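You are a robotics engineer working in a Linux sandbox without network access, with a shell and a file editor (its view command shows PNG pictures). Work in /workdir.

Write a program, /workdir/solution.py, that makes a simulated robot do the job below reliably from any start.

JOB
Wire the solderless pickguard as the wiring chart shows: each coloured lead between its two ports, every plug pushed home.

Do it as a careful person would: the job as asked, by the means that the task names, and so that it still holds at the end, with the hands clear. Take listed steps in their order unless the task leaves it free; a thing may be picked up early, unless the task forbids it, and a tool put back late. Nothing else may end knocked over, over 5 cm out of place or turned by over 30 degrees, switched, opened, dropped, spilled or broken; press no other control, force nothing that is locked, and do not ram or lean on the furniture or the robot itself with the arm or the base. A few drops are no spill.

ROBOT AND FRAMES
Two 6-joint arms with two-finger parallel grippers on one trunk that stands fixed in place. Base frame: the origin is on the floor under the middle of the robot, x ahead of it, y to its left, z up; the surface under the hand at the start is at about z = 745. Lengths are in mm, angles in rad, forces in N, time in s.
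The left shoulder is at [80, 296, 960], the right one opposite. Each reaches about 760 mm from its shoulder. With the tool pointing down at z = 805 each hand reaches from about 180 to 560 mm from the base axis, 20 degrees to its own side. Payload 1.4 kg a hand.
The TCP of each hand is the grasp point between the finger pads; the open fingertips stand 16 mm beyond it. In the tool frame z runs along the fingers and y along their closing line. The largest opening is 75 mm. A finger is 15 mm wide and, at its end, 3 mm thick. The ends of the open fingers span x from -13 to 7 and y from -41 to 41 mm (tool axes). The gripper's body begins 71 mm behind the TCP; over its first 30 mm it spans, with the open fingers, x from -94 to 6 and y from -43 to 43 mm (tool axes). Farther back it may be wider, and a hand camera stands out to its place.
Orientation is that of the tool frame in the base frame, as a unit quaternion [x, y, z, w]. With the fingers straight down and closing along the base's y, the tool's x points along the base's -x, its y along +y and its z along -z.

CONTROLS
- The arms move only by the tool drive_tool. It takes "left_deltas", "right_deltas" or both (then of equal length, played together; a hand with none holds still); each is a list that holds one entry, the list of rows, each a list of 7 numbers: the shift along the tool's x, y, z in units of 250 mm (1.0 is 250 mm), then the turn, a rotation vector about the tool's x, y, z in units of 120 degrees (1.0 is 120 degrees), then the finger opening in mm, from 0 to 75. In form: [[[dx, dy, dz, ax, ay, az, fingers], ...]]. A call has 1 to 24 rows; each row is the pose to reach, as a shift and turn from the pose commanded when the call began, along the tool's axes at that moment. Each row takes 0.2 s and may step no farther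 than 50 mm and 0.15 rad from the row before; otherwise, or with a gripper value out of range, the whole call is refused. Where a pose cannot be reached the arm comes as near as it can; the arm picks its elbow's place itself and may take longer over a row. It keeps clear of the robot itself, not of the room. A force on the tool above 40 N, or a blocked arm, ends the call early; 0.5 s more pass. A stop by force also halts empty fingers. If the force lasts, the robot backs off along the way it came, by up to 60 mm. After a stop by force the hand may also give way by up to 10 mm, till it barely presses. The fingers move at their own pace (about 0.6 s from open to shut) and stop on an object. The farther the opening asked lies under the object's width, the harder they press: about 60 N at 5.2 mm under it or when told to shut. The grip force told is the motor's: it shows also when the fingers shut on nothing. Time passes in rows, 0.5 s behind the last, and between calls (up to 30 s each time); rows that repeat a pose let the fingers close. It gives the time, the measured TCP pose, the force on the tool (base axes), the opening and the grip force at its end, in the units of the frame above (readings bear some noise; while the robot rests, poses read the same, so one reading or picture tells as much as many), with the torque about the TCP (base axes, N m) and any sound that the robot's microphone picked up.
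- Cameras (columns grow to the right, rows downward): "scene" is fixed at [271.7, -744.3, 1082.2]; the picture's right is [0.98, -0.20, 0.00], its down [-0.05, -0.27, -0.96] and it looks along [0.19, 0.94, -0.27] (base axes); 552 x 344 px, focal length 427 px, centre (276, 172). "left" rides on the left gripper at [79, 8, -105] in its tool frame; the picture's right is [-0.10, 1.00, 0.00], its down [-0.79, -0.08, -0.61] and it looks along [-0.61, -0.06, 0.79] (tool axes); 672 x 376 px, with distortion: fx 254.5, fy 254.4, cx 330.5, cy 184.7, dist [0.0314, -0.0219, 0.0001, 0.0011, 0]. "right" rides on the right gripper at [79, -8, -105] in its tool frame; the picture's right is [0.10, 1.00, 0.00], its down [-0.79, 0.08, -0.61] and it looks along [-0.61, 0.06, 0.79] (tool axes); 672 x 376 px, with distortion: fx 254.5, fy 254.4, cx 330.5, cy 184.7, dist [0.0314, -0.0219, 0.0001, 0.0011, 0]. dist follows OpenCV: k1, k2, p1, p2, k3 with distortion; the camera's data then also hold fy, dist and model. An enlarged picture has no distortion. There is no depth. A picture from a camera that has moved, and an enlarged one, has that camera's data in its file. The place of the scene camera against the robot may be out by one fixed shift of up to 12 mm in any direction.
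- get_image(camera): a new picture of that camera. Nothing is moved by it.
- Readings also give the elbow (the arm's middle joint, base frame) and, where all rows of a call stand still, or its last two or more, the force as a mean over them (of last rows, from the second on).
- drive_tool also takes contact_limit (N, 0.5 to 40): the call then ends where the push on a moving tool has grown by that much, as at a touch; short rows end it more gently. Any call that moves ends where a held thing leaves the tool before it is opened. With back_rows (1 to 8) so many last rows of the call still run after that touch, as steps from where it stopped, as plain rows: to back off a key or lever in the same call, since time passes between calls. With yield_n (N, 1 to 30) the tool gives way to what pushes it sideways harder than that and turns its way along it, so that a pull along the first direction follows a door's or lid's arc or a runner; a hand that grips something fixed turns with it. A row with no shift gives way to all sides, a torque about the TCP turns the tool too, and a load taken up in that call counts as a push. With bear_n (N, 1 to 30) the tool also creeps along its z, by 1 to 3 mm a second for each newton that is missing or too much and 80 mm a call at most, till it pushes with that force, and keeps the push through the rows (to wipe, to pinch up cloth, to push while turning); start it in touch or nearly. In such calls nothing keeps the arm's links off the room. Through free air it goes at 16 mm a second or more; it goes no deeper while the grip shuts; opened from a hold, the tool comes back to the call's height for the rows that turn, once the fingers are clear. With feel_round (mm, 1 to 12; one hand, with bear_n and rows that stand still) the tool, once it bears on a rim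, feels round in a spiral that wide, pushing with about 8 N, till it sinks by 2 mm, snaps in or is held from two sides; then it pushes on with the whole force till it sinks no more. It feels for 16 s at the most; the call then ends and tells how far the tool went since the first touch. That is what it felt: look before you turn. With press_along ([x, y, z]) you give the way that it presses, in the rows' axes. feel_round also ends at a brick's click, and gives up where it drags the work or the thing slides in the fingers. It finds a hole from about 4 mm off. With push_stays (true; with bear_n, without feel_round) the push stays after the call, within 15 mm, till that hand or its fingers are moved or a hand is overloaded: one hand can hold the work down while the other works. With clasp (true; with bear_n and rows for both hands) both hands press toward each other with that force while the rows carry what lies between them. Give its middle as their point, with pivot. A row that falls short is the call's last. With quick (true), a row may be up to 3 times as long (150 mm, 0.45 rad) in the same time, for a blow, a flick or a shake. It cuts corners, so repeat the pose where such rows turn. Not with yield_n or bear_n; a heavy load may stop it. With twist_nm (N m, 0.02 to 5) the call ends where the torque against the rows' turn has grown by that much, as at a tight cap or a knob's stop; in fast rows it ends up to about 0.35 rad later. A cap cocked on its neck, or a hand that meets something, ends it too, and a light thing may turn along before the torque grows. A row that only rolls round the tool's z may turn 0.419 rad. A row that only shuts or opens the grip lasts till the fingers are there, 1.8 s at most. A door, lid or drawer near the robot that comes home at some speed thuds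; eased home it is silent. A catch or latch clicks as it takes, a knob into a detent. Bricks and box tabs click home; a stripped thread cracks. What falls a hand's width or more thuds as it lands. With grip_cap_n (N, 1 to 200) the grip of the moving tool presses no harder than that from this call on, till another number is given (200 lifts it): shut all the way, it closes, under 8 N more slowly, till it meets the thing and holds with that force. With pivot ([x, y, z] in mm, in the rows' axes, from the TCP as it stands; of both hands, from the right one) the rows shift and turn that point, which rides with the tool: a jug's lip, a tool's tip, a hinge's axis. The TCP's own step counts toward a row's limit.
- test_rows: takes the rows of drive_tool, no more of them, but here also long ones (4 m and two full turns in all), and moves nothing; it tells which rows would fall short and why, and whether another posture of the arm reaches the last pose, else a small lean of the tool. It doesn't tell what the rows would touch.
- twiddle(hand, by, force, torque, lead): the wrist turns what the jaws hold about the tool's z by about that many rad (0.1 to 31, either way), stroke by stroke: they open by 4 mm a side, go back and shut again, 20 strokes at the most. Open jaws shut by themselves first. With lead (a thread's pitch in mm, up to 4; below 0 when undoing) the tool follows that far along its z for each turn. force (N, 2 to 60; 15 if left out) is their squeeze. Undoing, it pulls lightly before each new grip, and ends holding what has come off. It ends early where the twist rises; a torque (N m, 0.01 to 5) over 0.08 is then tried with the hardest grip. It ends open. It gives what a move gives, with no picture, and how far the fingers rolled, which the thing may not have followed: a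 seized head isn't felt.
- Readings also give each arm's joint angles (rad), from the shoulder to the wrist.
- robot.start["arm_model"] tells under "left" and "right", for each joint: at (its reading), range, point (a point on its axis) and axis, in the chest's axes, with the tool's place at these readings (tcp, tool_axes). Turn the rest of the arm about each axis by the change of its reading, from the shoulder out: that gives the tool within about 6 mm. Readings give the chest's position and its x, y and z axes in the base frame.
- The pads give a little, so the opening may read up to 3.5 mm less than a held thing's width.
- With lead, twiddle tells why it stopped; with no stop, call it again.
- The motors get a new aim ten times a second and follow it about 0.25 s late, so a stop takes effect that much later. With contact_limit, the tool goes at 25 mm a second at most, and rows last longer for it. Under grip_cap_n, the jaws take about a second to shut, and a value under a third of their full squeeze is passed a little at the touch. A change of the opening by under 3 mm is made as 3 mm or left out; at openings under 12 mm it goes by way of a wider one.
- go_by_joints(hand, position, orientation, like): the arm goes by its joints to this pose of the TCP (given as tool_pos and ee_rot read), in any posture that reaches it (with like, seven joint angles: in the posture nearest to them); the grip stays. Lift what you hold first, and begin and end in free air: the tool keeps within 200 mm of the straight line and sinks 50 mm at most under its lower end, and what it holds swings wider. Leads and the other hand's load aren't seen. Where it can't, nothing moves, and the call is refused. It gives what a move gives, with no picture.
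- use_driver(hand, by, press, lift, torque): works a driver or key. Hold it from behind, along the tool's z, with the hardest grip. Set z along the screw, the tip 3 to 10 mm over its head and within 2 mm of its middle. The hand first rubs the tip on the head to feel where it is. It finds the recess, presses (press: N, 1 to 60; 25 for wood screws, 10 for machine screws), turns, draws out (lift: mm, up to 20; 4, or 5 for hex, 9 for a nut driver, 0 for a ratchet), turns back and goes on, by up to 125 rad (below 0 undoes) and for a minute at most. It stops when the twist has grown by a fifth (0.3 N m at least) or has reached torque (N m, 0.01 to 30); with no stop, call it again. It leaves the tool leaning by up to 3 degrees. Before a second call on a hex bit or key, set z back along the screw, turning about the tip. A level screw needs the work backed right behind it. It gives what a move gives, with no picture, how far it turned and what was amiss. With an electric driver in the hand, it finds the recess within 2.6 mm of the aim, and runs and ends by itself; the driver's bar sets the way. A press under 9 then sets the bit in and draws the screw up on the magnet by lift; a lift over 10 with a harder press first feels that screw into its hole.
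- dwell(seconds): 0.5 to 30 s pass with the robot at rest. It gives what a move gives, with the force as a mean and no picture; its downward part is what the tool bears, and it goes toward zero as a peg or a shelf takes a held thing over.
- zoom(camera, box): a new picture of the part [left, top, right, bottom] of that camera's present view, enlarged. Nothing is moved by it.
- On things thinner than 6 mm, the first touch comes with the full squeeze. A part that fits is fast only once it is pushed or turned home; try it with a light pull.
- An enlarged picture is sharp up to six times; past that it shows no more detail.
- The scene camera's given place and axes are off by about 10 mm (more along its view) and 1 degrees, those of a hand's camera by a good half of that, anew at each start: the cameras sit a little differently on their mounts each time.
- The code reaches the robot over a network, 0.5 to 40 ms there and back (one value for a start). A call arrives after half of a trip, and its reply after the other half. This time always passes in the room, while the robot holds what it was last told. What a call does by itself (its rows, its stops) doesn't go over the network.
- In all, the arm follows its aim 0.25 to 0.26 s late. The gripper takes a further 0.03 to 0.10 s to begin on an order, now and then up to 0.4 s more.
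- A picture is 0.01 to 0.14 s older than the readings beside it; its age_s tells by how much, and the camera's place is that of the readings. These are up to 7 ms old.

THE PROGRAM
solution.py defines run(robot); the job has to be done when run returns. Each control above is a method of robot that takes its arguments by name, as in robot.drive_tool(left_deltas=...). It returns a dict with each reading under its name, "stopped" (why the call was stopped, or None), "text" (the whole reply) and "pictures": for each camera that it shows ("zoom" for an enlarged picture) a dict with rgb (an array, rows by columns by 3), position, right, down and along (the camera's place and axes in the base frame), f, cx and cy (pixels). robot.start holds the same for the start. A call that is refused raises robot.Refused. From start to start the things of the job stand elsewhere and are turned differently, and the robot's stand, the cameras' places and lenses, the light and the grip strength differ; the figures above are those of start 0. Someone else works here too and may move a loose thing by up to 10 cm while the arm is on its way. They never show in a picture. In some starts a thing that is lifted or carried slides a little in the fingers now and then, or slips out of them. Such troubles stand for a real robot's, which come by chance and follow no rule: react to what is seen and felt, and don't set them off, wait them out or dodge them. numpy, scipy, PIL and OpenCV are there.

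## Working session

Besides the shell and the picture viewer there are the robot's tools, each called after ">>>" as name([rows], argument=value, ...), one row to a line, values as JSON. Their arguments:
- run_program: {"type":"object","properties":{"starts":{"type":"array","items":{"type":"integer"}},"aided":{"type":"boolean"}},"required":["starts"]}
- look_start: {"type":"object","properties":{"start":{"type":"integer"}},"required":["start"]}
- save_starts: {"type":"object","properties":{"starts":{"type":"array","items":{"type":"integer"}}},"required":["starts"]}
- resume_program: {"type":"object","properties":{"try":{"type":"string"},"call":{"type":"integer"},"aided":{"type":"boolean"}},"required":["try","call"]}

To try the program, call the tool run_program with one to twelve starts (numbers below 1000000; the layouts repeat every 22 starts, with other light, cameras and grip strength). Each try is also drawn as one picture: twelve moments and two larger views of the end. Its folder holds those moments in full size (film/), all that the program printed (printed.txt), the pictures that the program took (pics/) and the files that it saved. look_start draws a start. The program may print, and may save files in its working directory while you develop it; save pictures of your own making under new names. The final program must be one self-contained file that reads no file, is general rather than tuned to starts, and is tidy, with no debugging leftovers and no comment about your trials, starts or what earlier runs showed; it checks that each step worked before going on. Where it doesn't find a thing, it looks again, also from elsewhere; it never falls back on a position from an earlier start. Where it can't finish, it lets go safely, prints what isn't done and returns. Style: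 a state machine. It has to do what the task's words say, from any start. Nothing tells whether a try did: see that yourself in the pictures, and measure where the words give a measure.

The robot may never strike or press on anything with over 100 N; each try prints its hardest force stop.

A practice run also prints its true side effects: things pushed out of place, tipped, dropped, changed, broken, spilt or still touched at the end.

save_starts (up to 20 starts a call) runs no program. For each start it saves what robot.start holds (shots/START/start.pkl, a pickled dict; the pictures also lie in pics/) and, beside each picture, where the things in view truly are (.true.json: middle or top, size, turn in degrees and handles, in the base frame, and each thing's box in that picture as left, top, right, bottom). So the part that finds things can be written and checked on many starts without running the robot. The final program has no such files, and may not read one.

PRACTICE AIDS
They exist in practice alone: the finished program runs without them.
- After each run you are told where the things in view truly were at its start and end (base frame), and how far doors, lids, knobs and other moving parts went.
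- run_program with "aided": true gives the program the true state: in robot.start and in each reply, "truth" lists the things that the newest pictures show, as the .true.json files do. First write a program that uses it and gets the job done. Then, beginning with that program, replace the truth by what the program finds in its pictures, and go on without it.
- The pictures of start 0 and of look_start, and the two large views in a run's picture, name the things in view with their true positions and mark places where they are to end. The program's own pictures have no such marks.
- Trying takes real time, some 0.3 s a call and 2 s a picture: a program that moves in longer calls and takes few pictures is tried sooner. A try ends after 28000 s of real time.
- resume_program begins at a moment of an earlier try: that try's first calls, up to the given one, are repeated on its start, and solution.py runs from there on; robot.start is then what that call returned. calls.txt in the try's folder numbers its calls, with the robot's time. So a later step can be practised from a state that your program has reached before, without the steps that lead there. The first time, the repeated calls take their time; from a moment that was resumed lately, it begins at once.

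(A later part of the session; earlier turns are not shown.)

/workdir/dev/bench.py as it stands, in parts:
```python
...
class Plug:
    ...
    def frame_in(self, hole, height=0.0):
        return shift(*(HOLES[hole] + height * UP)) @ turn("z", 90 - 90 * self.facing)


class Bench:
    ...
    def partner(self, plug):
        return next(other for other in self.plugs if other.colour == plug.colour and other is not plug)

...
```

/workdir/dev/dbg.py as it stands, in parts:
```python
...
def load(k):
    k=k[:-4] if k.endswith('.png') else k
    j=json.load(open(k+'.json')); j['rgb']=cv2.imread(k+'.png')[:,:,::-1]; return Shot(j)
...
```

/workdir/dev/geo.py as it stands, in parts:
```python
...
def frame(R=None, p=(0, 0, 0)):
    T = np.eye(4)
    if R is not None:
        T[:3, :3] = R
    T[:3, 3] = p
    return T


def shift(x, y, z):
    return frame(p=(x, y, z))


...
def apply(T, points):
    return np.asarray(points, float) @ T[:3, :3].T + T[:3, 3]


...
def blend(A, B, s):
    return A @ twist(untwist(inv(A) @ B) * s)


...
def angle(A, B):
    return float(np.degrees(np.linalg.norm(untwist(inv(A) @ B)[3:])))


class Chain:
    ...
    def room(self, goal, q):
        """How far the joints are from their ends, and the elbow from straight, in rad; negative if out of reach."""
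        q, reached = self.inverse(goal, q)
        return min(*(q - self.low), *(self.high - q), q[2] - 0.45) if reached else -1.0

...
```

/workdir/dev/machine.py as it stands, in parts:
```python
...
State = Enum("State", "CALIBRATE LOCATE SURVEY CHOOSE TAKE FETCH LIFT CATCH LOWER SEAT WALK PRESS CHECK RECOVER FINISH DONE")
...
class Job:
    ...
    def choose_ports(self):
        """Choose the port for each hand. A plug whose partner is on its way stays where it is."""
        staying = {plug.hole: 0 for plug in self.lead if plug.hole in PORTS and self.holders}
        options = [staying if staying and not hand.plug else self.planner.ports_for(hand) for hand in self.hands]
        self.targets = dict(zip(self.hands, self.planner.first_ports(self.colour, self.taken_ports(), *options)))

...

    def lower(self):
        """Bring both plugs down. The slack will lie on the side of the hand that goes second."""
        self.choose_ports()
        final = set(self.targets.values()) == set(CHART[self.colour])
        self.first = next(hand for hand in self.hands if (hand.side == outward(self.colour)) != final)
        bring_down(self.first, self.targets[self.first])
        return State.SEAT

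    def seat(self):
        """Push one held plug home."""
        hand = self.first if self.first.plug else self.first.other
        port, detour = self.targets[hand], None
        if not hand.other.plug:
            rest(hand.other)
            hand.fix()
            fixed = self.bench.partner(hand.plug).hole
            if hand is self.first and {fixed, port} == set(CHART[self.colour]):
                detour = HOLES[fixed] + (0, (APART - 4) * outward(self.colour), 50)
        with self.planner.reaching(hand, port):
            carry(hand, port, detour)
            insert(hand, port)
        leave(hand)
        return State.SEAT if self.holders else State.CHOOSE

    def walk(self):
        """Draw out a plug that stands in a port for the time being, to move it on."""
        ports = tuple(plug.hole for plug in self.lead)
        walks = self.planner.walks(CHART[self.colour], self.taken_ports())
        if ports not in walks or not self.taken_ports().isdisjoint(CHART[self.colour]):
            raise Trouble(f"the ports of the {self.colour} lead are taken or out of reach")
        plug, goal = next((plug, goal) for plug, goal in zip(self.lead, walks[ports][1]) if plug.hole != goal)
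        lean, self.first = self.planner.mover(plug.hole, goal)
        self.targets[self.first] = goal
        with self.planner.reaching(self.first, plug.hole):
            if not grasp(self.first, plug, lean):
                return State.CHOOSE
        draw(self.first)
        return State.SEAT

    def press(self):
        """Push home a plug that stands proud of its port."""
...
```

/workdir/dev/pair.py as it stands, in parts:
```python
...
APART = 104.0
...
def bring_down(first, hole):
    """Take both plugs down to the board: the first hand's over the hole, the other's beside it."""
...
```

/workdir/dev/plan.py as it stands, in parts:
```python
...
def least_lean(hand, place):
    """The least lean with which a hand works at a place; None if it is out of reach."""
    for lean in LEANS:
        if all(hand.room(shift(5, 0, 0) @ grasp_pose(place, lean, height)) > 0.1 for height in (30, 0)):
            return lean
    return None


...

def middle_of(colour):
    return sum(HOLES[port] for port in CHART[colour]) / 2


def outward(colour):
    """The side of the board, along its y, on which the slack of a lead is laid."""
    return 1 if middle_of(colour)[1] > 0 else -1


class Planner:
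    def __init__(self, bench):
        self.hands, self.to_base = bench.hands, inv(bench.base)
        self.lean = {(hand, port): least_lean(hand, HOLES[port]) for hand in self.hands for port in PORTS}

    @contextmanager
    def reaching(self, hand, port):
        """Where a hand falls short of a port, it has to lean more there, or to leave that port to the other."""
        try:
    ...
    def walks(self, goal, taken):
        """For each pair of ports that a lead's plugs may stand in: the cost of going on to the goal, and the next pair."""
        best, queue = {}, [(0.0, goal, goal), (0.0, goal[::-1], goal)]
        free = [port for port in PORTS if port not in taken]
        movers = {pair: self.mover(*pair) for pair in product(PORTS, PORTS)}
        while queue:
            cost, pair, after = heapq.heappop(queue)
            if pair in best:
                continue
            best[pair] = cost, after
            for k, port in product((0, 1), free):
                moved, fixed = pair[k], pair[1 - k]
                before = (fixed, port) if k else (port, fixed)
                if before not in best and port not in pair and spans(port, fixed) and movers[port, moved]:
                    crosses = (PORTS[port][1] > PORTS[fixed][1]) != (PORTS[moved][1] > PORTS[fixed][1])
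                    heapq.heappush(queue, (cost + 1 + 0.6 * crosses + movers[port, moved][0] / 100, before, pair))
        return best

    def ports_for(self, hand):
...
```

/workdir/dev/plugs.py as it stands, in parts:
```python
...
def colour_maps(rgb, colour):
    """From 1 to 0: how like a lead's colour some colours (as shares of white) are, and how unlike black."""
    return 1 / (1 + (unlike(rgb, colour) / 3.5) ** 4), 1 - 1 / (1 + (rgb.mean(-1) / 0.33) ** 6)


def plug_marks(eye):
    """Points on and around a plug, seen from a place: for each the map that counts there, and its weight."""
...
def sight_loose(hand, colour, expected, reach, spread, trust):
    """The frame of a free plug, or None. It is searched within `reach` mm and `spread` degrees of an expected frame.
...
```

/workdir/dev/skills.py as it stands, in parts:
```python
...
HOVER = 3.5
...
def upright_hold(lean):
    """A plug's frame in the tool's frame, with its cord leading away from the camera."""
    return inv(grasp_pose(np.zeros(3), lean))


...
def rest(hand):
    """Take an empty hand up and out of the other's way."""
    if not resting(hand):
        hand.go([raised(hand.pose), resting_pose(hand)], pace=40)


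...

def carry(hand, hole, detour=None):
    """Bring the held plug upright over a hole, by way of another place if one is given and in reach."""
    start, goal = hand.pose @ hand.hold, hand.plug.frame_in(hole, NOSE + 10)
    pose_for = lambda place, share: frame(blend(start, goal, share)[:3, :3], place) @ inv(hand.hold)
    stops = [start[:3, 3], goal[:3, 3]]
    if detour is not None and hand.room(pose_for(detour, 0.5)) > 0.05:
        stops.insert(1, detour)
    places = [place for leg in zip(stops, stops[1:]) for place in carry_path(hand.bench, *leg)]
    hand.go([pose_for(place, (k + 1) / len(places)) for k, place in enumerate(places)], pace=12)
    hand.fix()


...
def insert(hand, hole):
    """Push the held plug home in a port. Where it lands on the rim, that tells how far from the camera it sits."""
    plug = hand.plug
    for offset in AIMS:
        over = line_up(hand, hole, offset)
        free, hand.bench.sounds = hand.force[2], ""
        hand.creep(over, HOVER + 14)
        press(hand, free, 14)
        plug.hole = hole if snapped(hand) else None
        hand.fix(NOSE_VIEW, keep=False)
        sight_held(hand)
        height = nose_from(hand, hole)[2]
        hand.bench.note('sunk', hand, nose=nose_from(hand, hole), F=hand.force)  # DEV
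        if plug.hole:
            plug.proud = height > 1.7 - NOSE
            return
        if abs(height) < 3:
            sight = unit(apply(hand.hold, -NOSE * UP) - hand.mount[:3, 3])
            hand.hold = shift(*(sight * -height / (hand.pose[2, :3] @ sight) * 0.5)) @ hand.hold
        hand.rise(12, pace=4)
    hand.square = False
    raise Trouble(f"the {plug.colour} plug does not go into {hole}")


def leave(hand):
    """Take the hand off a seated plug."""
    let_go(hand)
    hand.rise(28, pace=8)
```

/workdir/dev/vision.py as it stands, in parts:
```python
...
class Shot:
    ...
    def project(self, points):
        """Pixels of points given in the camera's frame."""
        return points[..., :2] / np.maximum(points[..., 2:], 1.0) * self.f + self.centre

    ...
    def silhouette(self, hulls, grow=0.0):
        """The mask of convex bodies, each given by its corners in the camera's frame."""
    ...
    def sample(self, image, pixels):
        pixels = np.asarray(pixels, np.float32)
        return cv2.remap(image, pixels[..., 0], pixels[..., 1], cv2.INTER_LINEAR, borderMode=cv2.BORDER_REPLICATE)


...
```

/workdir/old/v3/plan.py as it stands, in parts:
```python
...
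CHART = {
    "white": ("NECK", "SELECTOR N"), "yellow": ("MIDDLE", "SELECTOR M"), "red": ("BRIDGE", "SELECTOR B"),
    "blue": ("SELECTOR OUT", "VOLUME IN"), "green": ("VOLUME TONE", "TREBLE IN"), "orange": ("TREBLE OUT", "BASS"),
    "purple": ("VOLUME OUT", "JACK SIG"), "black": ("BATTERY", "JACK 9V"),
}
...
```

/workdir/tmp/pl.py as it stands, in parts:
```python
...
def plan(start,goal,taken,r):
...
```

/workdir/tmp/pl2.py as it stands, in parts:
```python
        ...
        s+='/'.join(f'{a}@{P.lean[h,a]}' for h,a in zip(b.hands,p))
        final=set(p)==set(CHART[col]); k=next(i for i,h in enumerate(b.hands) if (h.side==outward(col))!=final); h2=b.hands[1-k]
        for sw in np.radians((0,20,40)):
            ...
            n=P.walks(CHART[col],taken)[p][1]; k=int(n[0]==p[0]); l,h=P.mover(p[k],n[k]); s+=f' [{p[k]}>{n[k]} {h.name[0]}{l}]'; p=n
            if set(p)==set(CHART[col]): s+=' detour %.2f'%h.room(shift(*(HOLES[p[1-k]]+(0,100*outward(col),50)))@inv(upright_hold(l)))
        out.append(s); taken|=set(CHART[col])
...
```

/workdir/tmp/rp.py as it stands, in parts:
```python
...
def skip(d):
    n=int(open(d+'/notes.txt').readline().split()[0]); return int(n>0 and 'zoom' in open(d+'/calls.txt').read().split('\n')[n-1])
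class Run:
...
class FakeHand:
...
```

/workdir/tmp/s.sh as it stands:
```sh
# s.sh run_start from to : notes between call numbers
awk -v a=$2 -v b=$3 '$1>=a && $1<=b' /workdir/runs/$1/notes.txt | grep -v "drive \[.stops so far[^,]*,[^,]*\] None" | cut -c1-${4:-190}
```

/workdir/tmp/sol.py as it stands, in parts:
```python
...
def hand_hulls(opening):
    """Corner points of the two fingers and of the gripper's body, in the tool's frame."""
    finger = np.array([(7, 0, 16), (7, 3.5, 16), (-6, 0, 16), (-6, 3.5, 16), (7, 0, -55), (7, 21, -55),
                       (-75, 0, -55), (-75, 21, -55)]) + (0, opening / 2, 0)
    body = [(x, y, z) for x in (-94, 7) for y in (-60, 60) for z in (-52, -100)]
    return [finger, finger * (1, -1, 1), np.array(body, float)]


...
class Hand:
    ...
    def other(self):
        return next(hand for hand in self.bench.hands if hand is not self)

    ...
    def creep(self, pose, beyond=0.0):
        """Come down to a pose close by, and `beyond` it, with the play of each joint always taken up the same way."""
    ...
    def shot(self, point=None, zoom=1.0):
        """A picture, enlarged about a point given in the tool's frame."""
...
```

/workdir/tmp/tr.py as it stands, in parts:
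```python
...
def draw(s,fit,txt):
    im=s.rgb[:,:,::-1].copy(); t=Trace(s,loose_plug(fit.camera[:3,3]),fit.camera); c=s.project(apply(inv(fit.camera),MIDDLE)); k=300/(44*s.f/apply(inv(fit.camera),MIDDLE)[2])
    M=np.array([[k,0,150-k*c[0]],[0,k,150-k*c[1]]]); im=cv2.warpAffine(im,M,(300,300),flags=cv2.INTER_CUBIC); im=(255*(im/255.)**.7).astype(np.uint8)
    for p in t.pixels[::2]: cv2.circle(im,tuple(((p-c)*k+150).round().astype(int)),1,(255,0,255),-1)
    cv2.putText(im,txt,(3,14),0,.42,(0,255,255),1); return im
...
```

View /workdir/tmp/m.png

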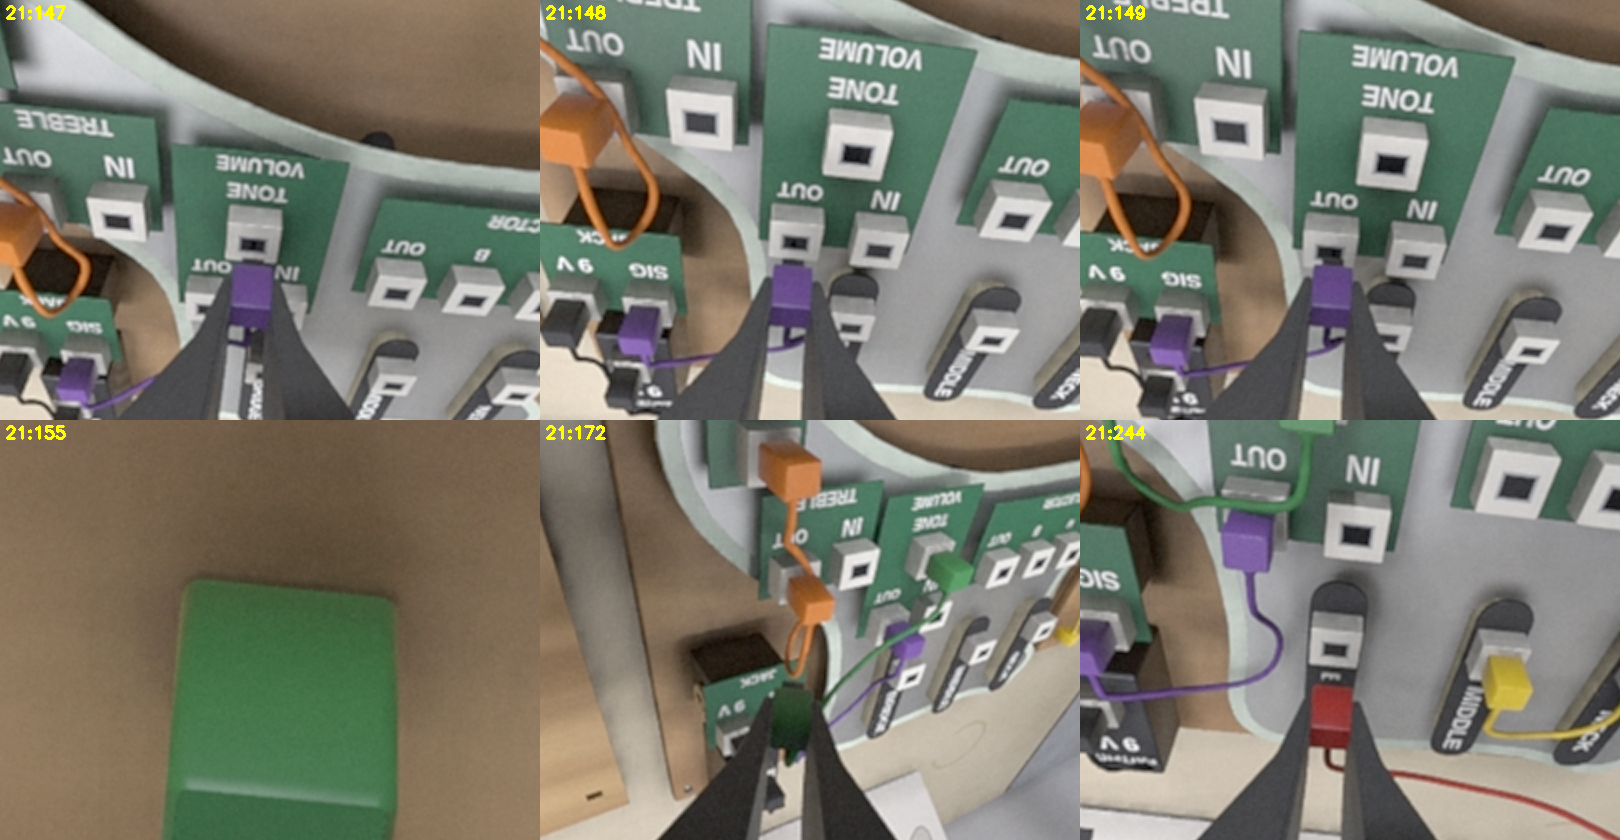

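```bash
cd /workdir; python - <<'E'
p='dev/plan.py'; s=open(p).read()
s=s.replace('''def middle_of(colour):''','''def in_line(a, b):
    """Whether the cord of a plug in one port is likely to lie on another."""
    x, y, _ = HOLES[b] - HOLES[a]
    return x > 25 and abs(y) < 0.9 * x


def middle_of(colour):''')
s=s.replace('''                    crosses = (PORTS[port][1] > PORTS[fixed][1]) != (PORTS[moved][1] > PORTS[fixed][1])
                    heapq.heappush(queue, (cost + 1 + 0.6 * crosses + movers[port, moved][0] / 100, before, pair))
''','''                    crosses = (PORTS[port][1] > PORTS[fixed][1]) != (PORTS[moved][1] > PORTS[fixed][1])
                    risk = 0.6 * crosses + 3 * in_line(fixed, moved) + movers[port, moved][0] / 100
                    heapq.heappush(queue, (cost + 1 + risk, before, pair))
''')
open(p,'w').write(s)
p='dev/skills.py'; s=open(p).read()
old=s[s.index('def carry(hand, hole'):s.index('    places = [place for leg in zip')]
s=s.replace(old,'''def carry(hand, hole, detours=()):
    """Bring the held plug upright over a hole, by way of those other places that are in reach."""
    start, goal = hand.pose @ hand.hold, hand.plug.frame_in(hole, NOSE + 10)
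    pose_for = lambda place, share: frame(blend(start, goal, share)[:3, :3], place) @ inv(hand.hold)
    stops = [start[:3, 3], *(place for place in detours if hand.room(pose_for(place, 0.5)) > 0.05), goal[:3, 3]]
''')
s=s.replace("""        hand.creep(over, HOVER + 14)
        press(hand, free, 14)""","""        hand.creep(over, HOVER + 11)
        press(hand, free, 11)""")
open(p,'w').write(s)
p='dev/machine.py'; s=open(p).read()
old=s[s.index('    def lower(self):'):s.index('        leave(hand)\n        return State.SEAT if self.holders')]
s=s.replace(old,'''    def lower(self):
        """Bring both plugs down. The slack will lie on the side of the hand that goes second."""
        self.choose_ports()
        ports, final = self.targets, set(self.targets.values()) == set(CHART[self.colour])
        self.first = max(self.hands, key=lambda hand: (in_line(ports[hand.other], ports[hand]),
                                                       (hand.side == outward(self.colour)) != final))
        bring_down(self.first, ports[self.first])
        return State.SEAT

    def detours(self, hand):
        """The way of a plug whose partner is seated: over that one, not round its back, and at last out with the slack."""
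        fixed, port = self.bench.partner(hand.plug).hole, self.targets[hand]
        over = HOLES[fixed] + (8, 0, 50)
        if ((hand.pose @ hand.hold)[1, 3] > over[1]) != (HOLES[port][1] > over[1]):
            yield over
        if hand is self.first and {fixed, port} == set(CHART[self.colour]):
            yield over + (0, (APART - 4) * outward(self.colour), 0)

    def seat(self):
        """Push one held plug home."""
        hand = self.first if self.first.plug else self.first.other
        port, detours = self.targets[hand], ()
        if not hand.other.plug:
            rest(hand.other)
            hand.fix()
            detours = self.detours(hand)
        with self.planner.reaching(hand, port):
            carry(hand, port, detours)
            insert(hand, port)
''')
open(p,'w').write(s)
p='tmp/pl2.py'; s=open(p).read()
s=s.replace("k=next(i for i,h in enumerate(b.hands) if (h.side==outward(col))!=final)","k=max((0,1),key=lambda i:(in_line(p[1-i],p[i]),(b.hands[i].side==outward(col))!=final))")
s=s.replace("s+=' detour %.2f'%h.room(shift(*(HOLES[p[1-k]]+(0,100*outward(col),50)))@inv(upright_hold(l)))","s+=' over %.2f detour %.2f'%tuple(h.room(shift(*(HOLES[p[1-k]]+(8,d*outward(col),50)))@inv(upright_hold(l))) for d in (0,100))")
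open(p,'w').write(s)
E
python tmp/pl2.py | cut -c1-170 | sed 's/ look.*//'
```

```text
420 45 ['white', 'yellow', 'red', 'black', 'orange', 'purple', 'green', 'blue'] [np.float64(0.34), np.float64(0.29)] [np.float64(0.65), np.float64(0.6)]
     white NECK@12/BRIDGE@12 [BRIDGE>SELECTOR N l12] over 0.66 detour 0.74
470 -5 ['black', 'orange', 'purple', 'green', 'white', 'yellow', 'red', 'blue'] [np.float64(0.23), np.float64(0.24)] [np.float64(0.53), np.float64(0.62)]
     black VOLUME OUT@16/BATTERY@12 [VOLUME OUT>JACK 9V r12] over 0.15 detour 0.46
470 45 ['white', 'yellow', 'red', 'black', 'orange', 'purple', 'green', 'blue'] [np.float64(0.26), np.float64(0.2)] [np.float64(0.61), np.float64(0.55)]
     white NECK@12/SELECTOR OUT@16 [SELECTOR OUT>SELECTOR N l12] over 0.53 detour 0.62
     yellow MIDDLE@12/VOLUME IN@12 [VOLUME IN>SELECTOR M l12] over 0.42 detour 0.58
     black VOLUME OUT@12/BATTERY@16 [VOLUME OUT>JACK 9V r12] over -1.00 detour 0.39
470 -105 ['black', 'orange', 'purple', 'green', 'white', 'yellow', 'red', 'blue'] [np.float64(0.1), np.float64(0.27)] [np.float64(0.58), np.float64(0.71)]
     black SELECTOR M@12/BRIDGE@12 [SELECTOR M>BATTERY r12] [BRIDGE>JACK 9V r12] over 0.46 detour 0.49
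     orange SELECTOR M@12/BRIDGE@12 [SELECTOR M>TREBLE OUT r12] [BRIDGE>BASS r12] over 0.77 detour 0.80
     purple SELECTOR B@16/VOLUME OUT@12 [SELECTOR B>JACK SIG r12] over 0.66 detour 0.73
     green SELECTOR OUT@20/TREBLE IN@12 [SELECTOR OUT>VOLUME TONE r12] over 0.76 detour 0.80
420 -105 ['black', 'orange', 'purple', 'green', 'white', 'yellow', 'red', 'blue'] [np.float64(0.23), np.float64(0.35)] [np.float64(0.63), np.float64(0.73)]
     black NECK@12/BRIDGE@12 [NECK>BATTERY r12] [BRIDGE>JACK 9V r12] over 0.63 detour 0.65
     orange VOLUME IN@24/TREBLE OUT@12 [VOLUME IN>BASS r12] over 0.84 detour 0.85
     purple VOLUME IN@24/JACK SIG@12 [VOLUME IN>VOLUME OUT r12] over 0.72 detour 0.75
370 45 ['white', 'yellow', 'red', 'black', 'orange', 'purple', 'green', 'blue'] [np.float64(0.37), np.float64(0.35)] [np.float64(0.67), np.float64(0.63)]
     
470 -55 ['black', 'orange', 'purple', 'green', 'white', 'yellow', 'red', 'blue'] [np.float64(0.19), np.float64(0.26)] [np.float64(0.49), np.float64(0.67)]
     black SELECTOR B@12/BRIDGE@12 [SELECTOR B>BATTERY r12] [BRIDGE>JACK 9V r12] over 0.39 detour 0.49
     orange VOLUME TONE@20/TREBLE OUT@12 [VOLUME TONE>BASS r12] over 0.74 detour 0.79
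     purple VOLUME TONE@20/JACK SIG@12 [VOLUME TONE>VOLUME OUT r12] over 0.56 detour 0.63
370 -55 ['black', 'orange', 'purple', 'green', 'white', 'yellow', 'red', 'blue'] [np.float64(0.34), np.float64(0.37)] [np.float64(0.59), np.float64(0.71)]
     black BRIDGE@12/BATTERY@12 [BRIDGE>JACK 9V r12] over 0.71 detour 0.76
370 -5 ['black', 'orange', 'purple', 'green', 'white', 'yellow', 'red', 'blue'] [np.float64(0.36), np.float64(0.37)] [np.float64(0.62), np.float64(0.68)]
     black BRIDGE@12/BATTERY@12 [BRIDGE>JACK 9V r12] over 0.66 detour 0.75
420 95 ['white', 'yellow', 'red', 'black', 'orange', 'purple', 'green', 'blue'] [np.float64(0.35), np.float64(0.25)] [np.float64(0.7), np.float64(0.54)]
     white NECK@12/SELECTOR OUT@16 [SELECTOR OUT>SELECTOR N l12] over 0.71 detour 0.75
     yellow MIDDLE@12/VOLUME IN@12 [VOLUME IN>SELECTOR M l12] over 0.65 detour 0.74
470 95 ['white', 'yellow', 'red', 'black', 'orange', 'purple', 'green', 'blue'] [np.float64(0.27), np.float64(0.12)] [np.float64(0.66), np.float64(0.47)]
     white BRIDGE@12/TREBLE IN@12 [TREBLE IN>NECK l12] [BRIDGE>SELECTOR N l12] over 0.59 detour 0.64
     yellow MIDDLE@12/VOLUME TONE@12 [VOLUME TONE>SELECTOR M l12] over 0.52 detour 0.62
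     red SELECTOR B@12/VOLUME TONE@12 [VOLUME TONE>BRIDGE l12] over 0.68 detour 0.75
370 95 ['white', 'yellow', 'red', 'black', 'orange', 'purple', 'green', 'blue'] [np.float64(0.38), np.float64(0.31)] [np.float64(0.71), np.float64(0.58)]
     white NECK@12/BRIDGE@12 [BRIDGE>SELECTOR N l12] over 0.79 detour 0.83
370 -105 ['black', 'orange', 'purple', 'green', 'white', 'yellow', 'red', 'blue'] [np.float64(0.3), np.float64(0.38)] [np.float64(0.65), np.float64(0.73)]
     black BRIDGE@24/BATTERY@12 [BRIDGE>JACK 9V r12] over 0.75 detour 0.76
     orange VOLUME TONE@12/TREBLE OUT@12 [VOLUME TONE>BASS r12] over 0.86 detour 0.81
```

```bash
cd /workdir; python - <<'E'
p='dev/skills.py'; s=open(p).read()
s=s.replace('''"""Bring the held plug upright over a hole, by way of those other places that are in reach."""''','''"""Bring the held plug upright over a hole, by way of other places if those are in reach."""''')
s=s.replace('''    stops = [start[:3, 3], *(place for place in detours if hand.room(pose_for(place, 0.5)) > 0.05), goal[:3, 3]]
''','''    reached = all(hand.room(pose_for(place, 0.5)) > 0.05 for place in detours)
    stops = [start[:3, 3], *(detours if reached else ()), goal[:3, 3]]
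''')
open(p,'w').write(s)
p='dev/plan.py'; s=open(p).read()
s=s.replace('''class Planner:''','''def detours(colour, start, port, fixed):
    """The way to a port for a plug whose partner is seated: over that one, not round its back, and last out with the slack."""
    over = HOLES[fixed] + (8, 0, 50)
    crosses = (start[1] > over[1]) != (HOLES[port][1] > over[1])
    return [over] * int(crosses) + [over + (0, 100 * outward(colour), 0)] * ({fixed, port} == set(CHART[colour]))


class Planner:''')
open(p,'w').write(s)
p='dev/machine.py'; s=open(p).read()
old=s[s.index('    def detours(self, hand):'):s.index('        leave(hand)\n        return State.SEAT if self.holders')]
s=s.replace(old,'''    def seat(self):
        """Push one held plug home."""
        hand = self.first if self.first.plug else self.first.other
        port, way = self.targets[hand], ()
        if not hand.other.plug:
            rest(hand.other)
            hand.fix()
            if hand is self.first:
                way = detours(self.colour, (hand.pose @ hand.hold)[:3, 3], port, self.bench.partner(hand.plug).hole)
        with self.planner.reaching(hand, port):
            carry(hand, port, way)
            insert(hand, port)
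''')
s=s.replace('''        self.targets[self.first] = goal
''','''        self.targets[self.first] = goal
        for place in detours(self.colour, HOLES[plug.hole], goal, self.bench.partner(plug).hole):
            lean = max(lean, least_lean(self.first, place - 30 * UP) or 0)
''')
open(p,'w').write(s)
E
cd tmp; RUN=030 GAMMA=.8 python mo.py 2 1.2 1 17:129,131,130,132; ./s.sh 030_start6 20 60 200 | grep -v "  fix\|  line"
```

```text
23 t18.6 l     held [ 1.8   0.   20.93] lean 11.5 a -0.5 t -0.5 score 3.22 [12]
23 t18.6 ===== LIFT white ['SELECTOR N', 'SELECTOR B'] real 32 cpu 2
25 t24.4 ===== CATCH white ['SELECTOR N', 'SELECTOR B'] real 40 cpu 3
28 t32.3 r     loose  [ 60.94  73.02 449.74] up [-40.47 -40.29] yaw -158 share 0.75 222 [13] merit 0.83 off 14 deg [-35.48  -2.66   7.96]
30 t37.7 r     loose  [ 58.9   70.88 446.42] up [-41.6  -39.31] yaw -162 share 0.60 248 [14] merit 0.69 off 3 deg [ 0.29  0.46 -4.41]
30 t37.7 !!!!! TROUBLE the white plug is lost from sight
31 t37.7 SCENE 15
31 t37.7 ===== RECOVER white ['SELECTOR N', 'SELECTOR B'] real 69 cpu 7
36 t47.0 ===== LIFT white ['SELECTOR N', 'SELECTOR B'] real 76 cpu 7
36 t47.0 ===== CATCH white ['SELECTOR N', 'SELECTOR B'] real 76 cpu 7
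39 t51.8 r     loose  [ 56.    73.85 403.91] up [-39.88 -40.86] yaw -143 share 0.75 216 [16] merit 0.82 off 13 deg [-31.63  -6.94   6.84]
41 t56.5 r     loose  [ 55.75  73.11 403.56] up [-41.54 -39.33] yaw -143 share 0.67 247 [17] merit 0.74 off 3 deg [-0.31  0.34 -0.71]
43 t58.3 r     loose  [ 55.04  72.49 403.05] up [-41.68 -39.15] yaw -156 share 0.70 229 [18] merit 0.78 off 1 deg [ 0.07  0.46 -0.97]
45 t61.2 r     loose  [ 56.58  70.66 403.16] up [-41.75 -39.08] yaw -159 share 0.72 232 [19] merit 0.79 off 0 deg [-2.39 -0.03 -0.16]
47 t64.1 r     loose  [ 56.38  70.78 403.06] up [-41.67 -39.15] yaw -156 share 0.71 229 [20] merit 0.79 off 0 deg [ 0.23  0.02 -0.11]
49 t66.1 r     held [ 2.55  0.   20.08] lean 12.2 a 0.4 t 0.0 score 2.58 [21]
50 t69.2 ===== LOWER white ['SELECTOR N', 'SELECTOR B'] real 112 cpu 14
55 t74.0 ===== SEAT white ['SELECTOR N', 'SELECTOR B'] real 125 cpu 14
60 t77.3 l     held [ 1.81  0.   21.  ] lean 11.0 a 0.1 t -0.5 score 2.71 [27]
```

View /workdir/tmp/m.png

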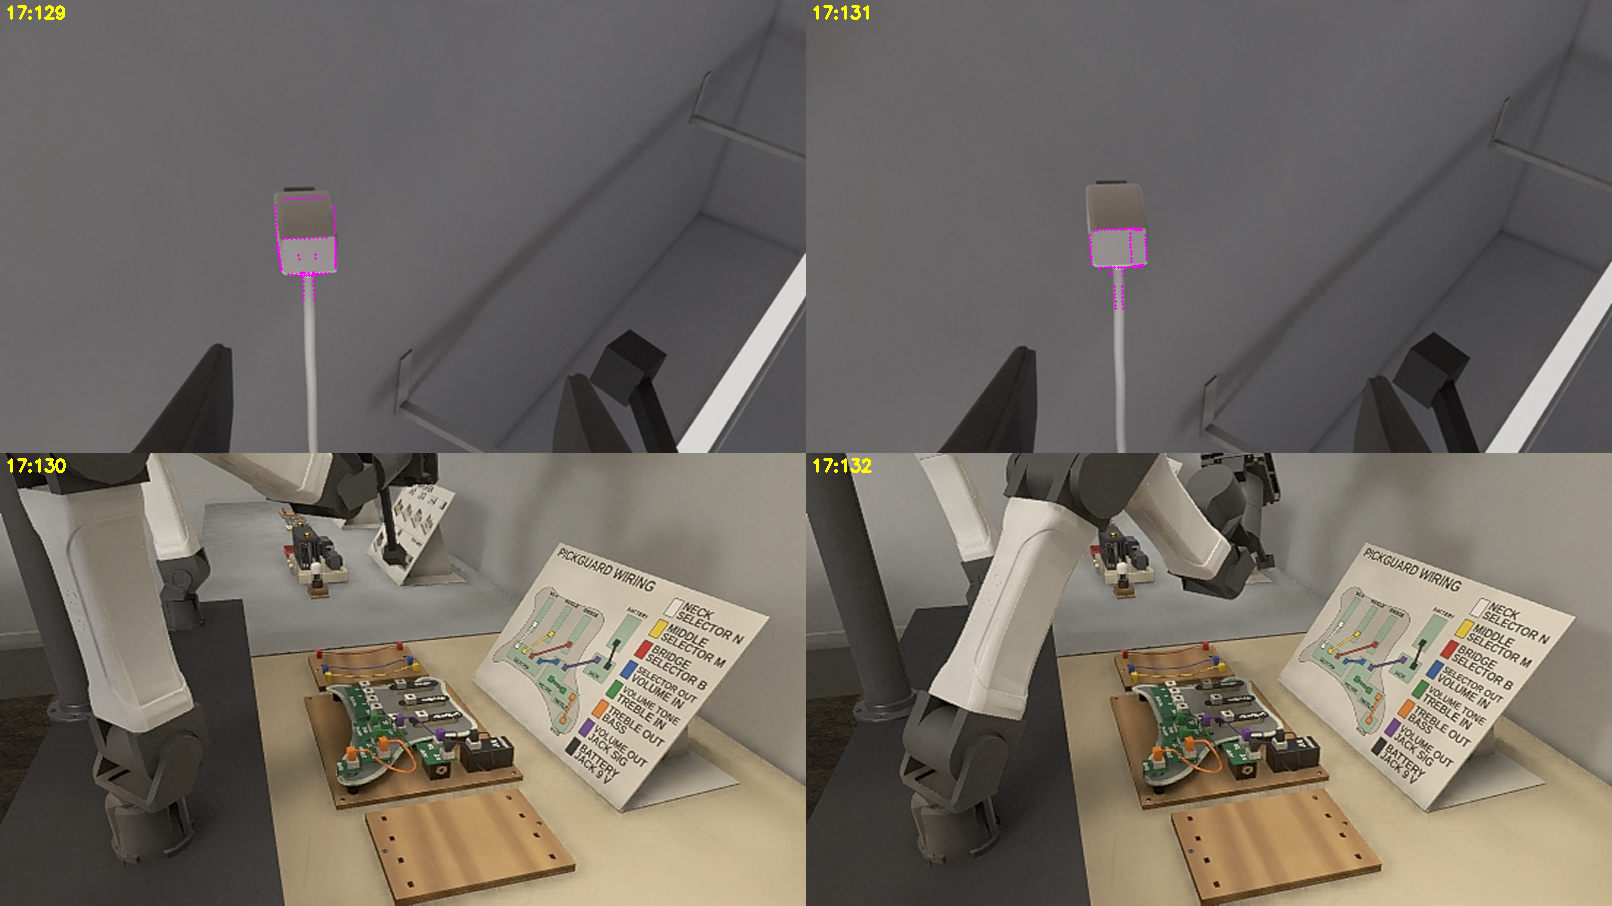

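```bash
cd /workdir/tmp; cat tr.py; cat rp.py; grep -h " loose " ../runs/030_*/notes.txt | awk '{for(i=1;i<=NF;i++) if($i=="merit") print $(i+1)}' | sort -n | awk '{a[NR]=$1} END{print NR,a[1],a[int(NR*.02)],a[int(NR*.05)],a[int(NR*.1)],a[int(NR*.5)]}'; grep "=====\| loose " ../runs/030_*/notes.txt | awk '/CATCH/{c=$5;f=1} / loose /{if(f){print c,$0}; f=0}' | sed 's/..\/runs\/030_//; s/notes.txt//' | grep "^white\|^black" | cut -c1-190 | sort
```

```text
# re-run sight_loose on the logged cases: tr.py run [pics]
from rp import *
def draw(s,fit,txt):
    im=s.rgb[:,:,::-1].copy(); t=Trace(s,loose_plug(fit.camera[:3,3]),fit.camera); c=s.project(apply(inv(fit.camera),MIDDLE)); k=300/(44*s.f/apply(inv(fit.camera),MIDDLE)[2])
    M=np.array([[k,0,150-k*c[0]],[0,k,150-k*c[1]]]); im=cv2.warpAffine(im,M,(300,300),flags=cv2.INTER_CUBIC); im=(255*(im/255.)**.7).astype(np.uint8)
    for p in t.pixels[::2]: cv2.circle(im,tuple(((p-c)*k+150).round().astype(int)),1,(255,0,255),-1)
    cv2.putText(im,txt,(3,14),0,.42,(0,255,255),1); return im
if __name__=='__main__':
  ims=[]
  for a in sys.argv[1:]:
    r,_,ii=a.partition(':'); R=Run(r); ii=[int(i) for i in ii.split(',') if i]
    for e in R.ev:
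        if e['kind']=='loose' and e['pics'] and (not ii or e['pics'][0] in ii):
            s=R.shot(e['pics'][0]); s.covered=s.silhouette([apply(inv(e['mount']),x) for x in hand_hulls(e['width'])],1.2*s.f/145)
            h=FakeHand(e,s); h.pose=e['pose']; h.white=e['white']; args=e.get('args') or ((10,40,.15) if s.f/e['expected'][2,3]>6 else (34,180,.05)); t=time.time()
            F=sight_loose(h,e['colour'],e['pose']@e['mount']@e['expected'],*args); b=h.noted['fit']
            print(r,e['pics'],args,'old %.2f %.2f new %.2f %.2f'%(e['share'],e['merit'],b.share,b.merit),'diff %.0f deg'%angle(b.camera,e['camera']),(inv(b.camera)-inv(e['camera']))[:3,3],'%.1fs'%(time.time()-t))
            if ii or angle(b.camera,e['camera'])>6: ims.append(draw(s,b,f"{r[-7:]}:{e['pics'][0]} {b.share:.2f} {b.merit:.2f}"))
  while len(ims)%5 or not ims: ims.append(np.zeros((300,300,3),np.uint8))
  cv2.imwrite('m.png',np.vstack([np.hstack(ims[k:k+5]) for k in range(0,min(20,len(ims)),5)]))
# replay helpers
import sys,glob,pickle,time; sys.path.insert(0,'/workdir/dev')
from devlog import *
from dbg import load
def skip(d):
    n=int(open(d+'/notes.txt').readline().split()[0]); return int(n>0 and 'zoom' in open(d+'/calls.txt').read().split('\n')[n-1])
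class Run:
    def __init__(s,r):
        s.dir=(glob.glob(f'/workdir/runs/{r}')+glob.glob(f'/workdir/runs/{r}*'))[0]; s.fs=sorted(glob.glob(s.dir+'/pics/*_zoom.png'),key=lambda f:int(f.split('/')[-1].split('_')[0]))
        s.ev=pickle.load(open(s.dir+'/log.pkl','rb'))
        s.fs=s.fs[skip(s.dir):]
    def shot(s,i):
        sh=load(s.fs[i]); sh.picture={'index':i}; return sh
class FakeHand:
    mask=Hand.mask
    def __init__(s,e,shot):
        s.mount,s.width,s.name,s.read,s._s=e['mount'],e['width'],e['hand'],e['read'],shot; s.bench=Bench(); s.bench.note=s.note; s.close=shot
    def note(s,kind,hand=None,**k): s.noted=k
    def shot(s,*a): return s._s
348 0.69 0.75 0.82 0.89 1.17
black start10/:305 t398.9 l     loose  [   7.32 -167.34  454.48] up [-38.77  42.18] yaw -164 share 0.75 236 [126] merit 1.03 off 13 deg [25.64 -7.95  6.38]
black start11/:26 t30.8 l     loose  [  -6.97 -108.66  445.25] up [-40.57  40.42] yaw 174 share 0.79 245 [12] merit 1.12 off 13 deg [23.59  2.41  4.39]
black start12/:271 t368.8 l     loose  [  17.53 -164.14  453.81] up [-41.65  39.34] yaw -170 share 0.74 238 [112] merit 1.08 off 13 deg [26.41 -7.81  6.38]
black start14/:30 t35.5 l     loose  [ 13.52 -56.86 455.64] up [-39.82  41.12] yaw 168 share 0.71 234 [14] merit 1.00 off 12 deg [25.77 -4.91  8.13]
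black start16/:256 t339.8 l     loose  [ 116.88 -160.45  454.7 ] up [-40.92  40.08] yaw -170 share 0.79 248 [104] merit 1.12 off 13 deg [25.15 -4.18  4.02]
black start17/:26 t29.6 l     loose  [ 90.91 -89.2  450.15] up [-39.01  41.92] yaw 167 share 0.83 249 [12] merit 1.16 off 12 deg [19.34  5.48  5.05]
black start18/:209 t282.4 l     loose  [ 112.78 -145.77  456.14] up [-40.75  40.21] yaw 176 share 0.81 247 [88] merit 1.13 off 12 deg [23.58 -1.44  7.45]
black start2/:243 t318.7 l     loose  [  57.02 -152.31  447.4 ] up [-39.31  41.65] yaw 163 share 0.79 246 [101] merit 1.09 off 12 deg [24.06 -7.15  2.69]
black start20/:212 t282.4 l     loose  [  89.04 -169.03  444.91] up [-37.62  43.18] yaw 160 share 0.79 242 [89] merit 1.13 off 12 deg [21.71 -4.08  7.52]
black start21/:26 t32.6 l     loose  [ 51.98 -14.63 449.77] up [-39.59  41.41] yaw 178 share 0.71 238 [12] merit 1.01 off 13 deg [18.63 -6.11  5.33]
black start9/:26 t31.5 l     loose  [-10.17 -97.29 443.39] up [-38.51  42.39] yaw 154 share 0.69 238 [12] merit 1.01 off 12 deg [19.46  0.08  4.44]
white start10/:30 t34.1 r     loose  [ 14.37  58.28 454.82] up [-40.32 -40.5 ] yaw -176 share 0.75 224 [14] merit 0.83 off 12 deg [-26.82  -2.27   6.09]
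white start11/:312 t415.9 r     loose  [  0.56 114.64 443.77] up [-38.22 -42.29] yaw -146 share 0.69 240 [129] merit 0.80 off 12 deg [-25.53  -7.06   7.82]
white start12/:28 t33.3 r     loose  [  5.83  62.75 449.7 ] up [-39.41 -41.54] yaw -169 share 0.76 241 [13] merit 0.87 off 13 deg [-21.95  -5.89   3.29]
white start14/:445 t596.1 r     loose  [ 11.5  167.93 450.39] up [-38.81 -42.1 ] yaw -159 share 0.81 247 [186] merit 0.97 off 11 deg [-24.16  -3.39  -0.43]
white start16/:28 t33.4 r     loose  [110.34  57.53 457.24] up [-37.88 -42.85] yaw -161 share 0.82 232 [13] merit 0.91 off 11 deg [-26.34  -1.25   4.95]
white start17/:302 t386.7 r     loose  [ 91.29 126.04 454.65] up [-15.32 -23.46] yaw -131 share 0.74 220 [129] merit 0.82 off 61 deg [-22.12   9.33   6.17]
white start17/:311 t405.4 r     loose  [120.11 167.16 443.9 ] up [-16.88 -45.09] yaw -135 share 0.80 193 [131] merit 0.92 off 36 deg [-24.74  -7.31  62.87]
white start18/:26 t31.0 r     loose  [112.08  79.47 456.76] up [-38.67 -41.82] yaw -142 share 0.68 241 [12] merit 0.80 off 14 deg [-29.55  -8.52  10.32]
white start2/:28 t32.6 r     loose  [ 65.7   68.07 445.58] up [-41.75 -39.14] yaw -179 share 0.79 238 [13] merit 0.87 off 15 deg [-32.56  -2.02   3.06]
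white start20/:26 t30.6 r     loose  [102.69  56.67 447.92] up [-42.12 -38.64] yaw -167 share 0.75 248 [12] merit 0.85 off 14 deg [-28.67  -1.53   5.48]
white start21/:442 t586.8 r     loose  [ 56.5  216.71 449.25] up [-40.24 -40.6 ] yaw -147 share 0.80 234 [185] merit 0.89 off 13 deg [-22.67  -3.68   3.62]
white start6/:28 t32.3 r     loose  [ 60.94  73.02 449.74] up [-40.47 -40.29] yaw -158 share 0.75 222 [13] merit 0.83 off 14 deg [-35.48  -2.66   7.96]
white start6/:39 t51.8 r     loose  [ 56.    73.85 403.91] up [-39.88 -40.86] yaw -143 share 0.75 216 [16] merit 0.82 off 13 deg [-31.63  -6.94   6.84]
white start9/:326 t432.8 r     loose  [ -1.59 124.96 438.28] up [-40.79 -40.19] yaw -163 share 0.78 249 [134] merit 0.90 off 12 deg [-22.62  -3.23   0.9 ]
```

```bash
cd /workdir/tmp; cat > t1.py <<'E'
from tr import *
import plugs
ims=[]
for r,i in (('030_start17',129),('030_start17',131),('030_start6',14)):
    R=Run(r); e=next(e for e in R.ev if e['kind']=='loose' and e['pics'][0]==i)
    s=R.shot(i); s.covered=s.silhouette([apply(inv(e['mount']),x) for x in hand_hulls(e['width'])],1.2*s.f/145)
    h=FakeHand(e,s); h.pose=e['pose']; h.white=e['white']; fits=[]
    old=fit_loose
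    def spy(*a): f=old(*a); fits.append(f); return f
    plugs.fit_loose=spy
    plugs.sight_loose(h,e['colour'],e['pose']@e['mount']@e['expected'],*e['args']); plugs.fit_loose=old
    fits.sort(key=lambda f:-f.merit); keep=[]
    for f in fits:
        if all(angle(f.camera,g.camera)>10 or abs(inv(f.camera)[2,3]-inv(g.camera)[2,3])>15 for g in keep): keep.append(f)
    near=min(fits,key=lambda f:angle(inv(f.camera),e['expected'])-100*f.merit)
    for f in keep[:4]+[near]:
        marks,kinds,w=plug_marks(f.camera[:3,3]); rgb=s.sample(s.smooth,s.project(apply(inv(f.camera),marks))[None])[0]/h.white; b,n=colour_maps(rgb,e['colour'])
        t=w*np.where(kinds==8,b,n)
        print(i,'share %.2f n %d merit %.2f body %.2f around %.2f nose %.2f'%(f.share,f.count,f.merit,t[w>0].sum(),t[(w<0)&(kinds==8)].sum(),t[kinds==9].sum()),'ang %.0f'%angle(inv(f.camera),e['expected']),(inv(f.camera)-e['expected'])[:3,3],rgb[w>0].mean(0),rgb[(w<0)&(kinds==8)].mean(0))
        ims.append(draw(s,f,'%.2f'%f.merit))
cv2.imwrite('m.png',np.vstack([np.hstack(ims[k:k+5]) for k in range(0,len(ims),5)]))
E
python t1.py
```

```text
129 share 0.74 n 220 merit 0.82 body 0.38 around -0.39 nose 0.00 ang 61 [-22.12   9.33   6.17] [0.72 0.71 0.71] [0.56 0.57 0.6 ]
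129 share 0.65 n 212 merit 0.73 body 0.38 around -0.39 nose 0.00 ang 172 [-22.36   9.27   6.62] [0.67 0.65 0.64] [0.56 0.57 0.6 ]
129 share 0.64 n 234 merit 0.73 body 0.38 around -0.39 nose 0.00 ang 10 [-23.11   1.21   3.7 ] [0.75 0.73 0.73] [0.56 0.57 0.6 ]
129 share 0.62 n 193 merit 0.72 body 0.40 around -0.37 nose 0.00 ang 35 [-25.93  -3.16  58.33] [0.87 0.87 0.9 ] [0.56 0.55 0.55]
129 share 0.64 n 234 merit 0.73 body 0.38 around -0.39 nose 0.00 ang 10 [-23.11   1.21   3.7 ] [0.75 0.73 0.73] [0.56 0.57 0.6 ]
131 share 0.80 n 193 merit 0.92 body 0.40 around -0.36 nose 0.00 ang 36 [-24.74  -7.31  62.87] [0.83 0.83 0.85] [0.52 0.51 0.52]
131 share 0.72 n 193 merit 0.82 body 0.40 around -0.38 nose 0.00 ang 38 [-29.16  -7.39  64.07] [0.83 0.83 0.85] [0.57 0.57 0.58]
131 share 0.70 n 193 merit 0.80 body 0.39 around -0.37 nose 0.00 ang 179 [-29.14  -6.9   62.02] [0.78 0.77 0.79] [0.55 0.54 0.55]
131 share 0.71 n 220 merit 0.80 body 0.38 around -0.38 nose 0.00 ang 9 [-21.56  -0.59   1.92] [0.71 0.7  0.69] [0.53 0.54 0.57]
131 share 0.71 n 220 merit 0.80 body 0.38 around -0.38 nose 0.00 ang 9 [-21.56  -0.59   1.92] [0.71 0.7  0.69] [0.53 0.54 0.57]
14 share 0.60 n 248 merit 0.69 body 0.37 around -0.38 nose 0.00 ang 3 [ 0.29  0.46 -4.41] [0.59 0.57 0.56] [0.57 0.57 0.61]
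14 share 0.58 n 242 merit 0.67 body 0.36 around -0.38 nose 0.00 ang 180 [ 0.29  0.49 -4.44] [0.57 0.55 0.53] [0.57 0.57 0.6 ]
14 share 0.42 n 254 merit 0.48 body 0.38 around -0.39 nose -0.02 ang 90 [  0.89   2.79 -26.65] [0.59 0.58 0.58] [0.59 0.6  0.64]
14 share 0.31 n 232 merit 0.39 body 0.36 around -0.38 nose 0.00 ang 35 [-0.36 -7.05 32.88] [0.57 0.55 0.53] [0.61 0.62 0.65]
14 share 0.60 n 248 merit 0.69 body 0.37 around -0.38 nose 0.00 ang 3 [ 0.29  0.46 -4.41] [0.59 0.57 0.56] [0.57 0.57 0.61]
```

View /workdir/tmp/m.png

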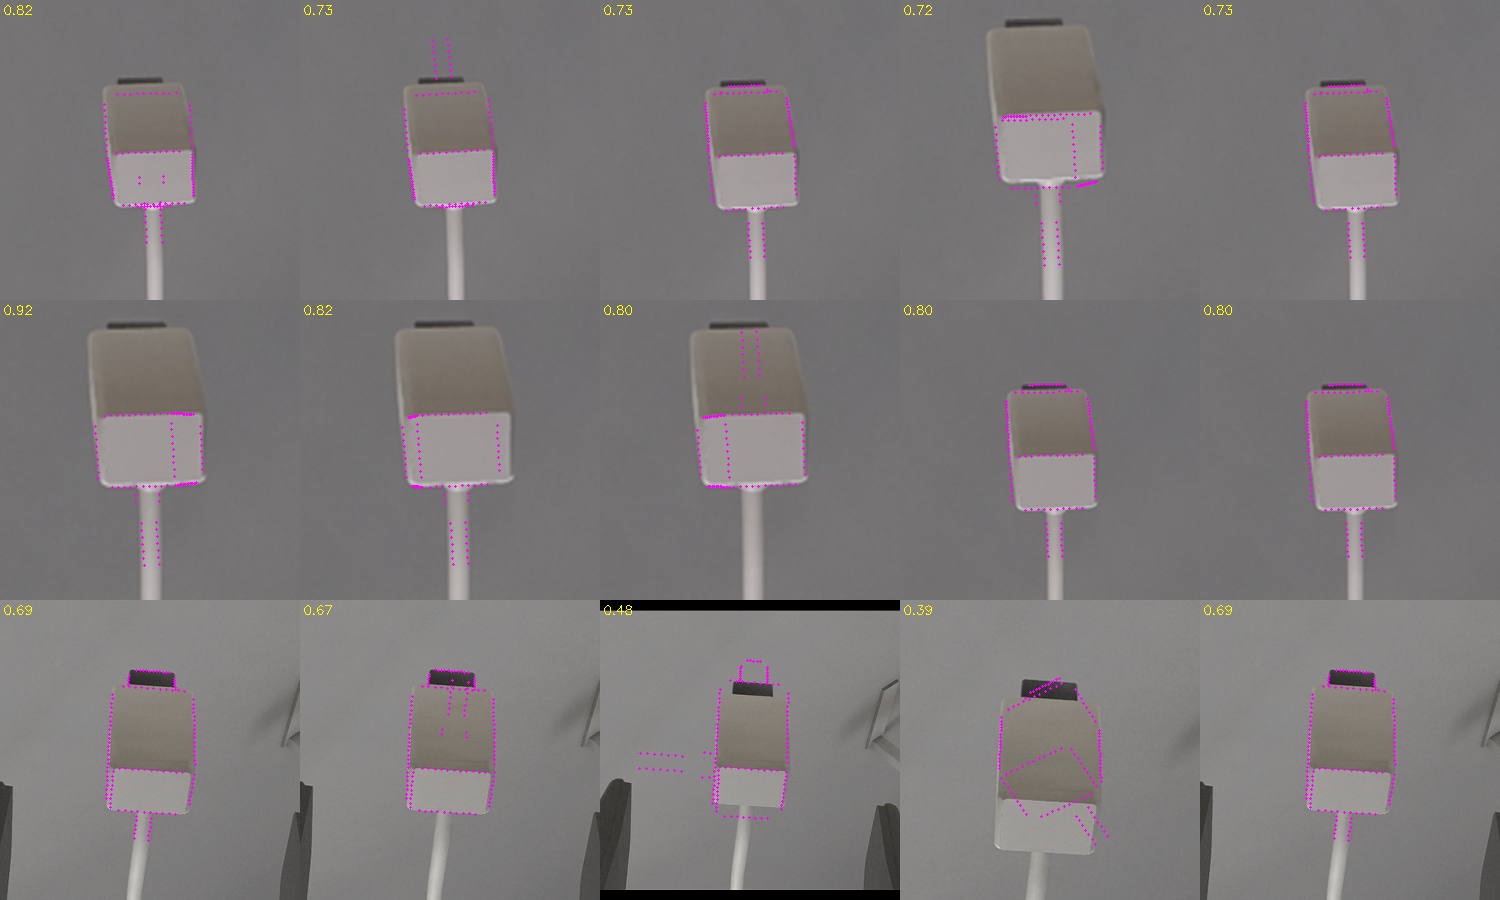

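```bash
cd /workdir/tmp; cat > t2.py <<'E'
from tr import *
import plugs
rows=[]
for d in sorted(glob.glob('/workdir/runs/030_*')):
    R=Run(d.split('/')[-1]); snaps=pickle.load(open(d+'/snaps.pkl','rb')); base=pickle.loads(snaps[max(snaps)])[0]['base']
    for e in R.ev:
        if e['kind']=='loose' and e['args'][0]==34:
            U=e['pose']@e['mount']@e['expected']; F=e['frame']; s=1 if e['hand']=='right' else -1  # holder side
            if angle(U,F)<30:
                dp=base[:3,:3].T@(apply(F,BOOT)-apply(U,BOOT)); rv=np.degrees(base[:3,:3].T@Rot.from_matrix(F[:3,:3]@U[:3,:3].T).as_rotvec())
                rows.append(np.r_[s,dp*(1,s,1),rv*(s,1,s)])
rows=np.array(rows)
for s in(1,-1): r=rows[rows[:,0]==s]; print(len(r),r.mean(0),r.std(0),r.min(0),r.max(0))
E
python t2.py
```

```text
43 [  1.    22.11  -7.19   1.22   1.15  -2.93 -11.65] [0.   3.27 2.6  2.42 1.15 0.83 1.08] [  1.    17.83 -12.82  -6.38  -0.34  -5.3  -14.25] [ 1.   30.45 -0.96  6.85  4.3  -1.84 -9.22]
44 [ -1.    21.38  -5.54   2.86   0.42  -2.33 -12.3 ] [0.   3.04 2.07 3.24 0.59 0.55 0.97] [ -1.    11.86 -11.04  -3.98  -0.57  -3.31 -13.97] [ -1.    27.89  -0.58   9.34   2.07  -1.36 -10.61]
```

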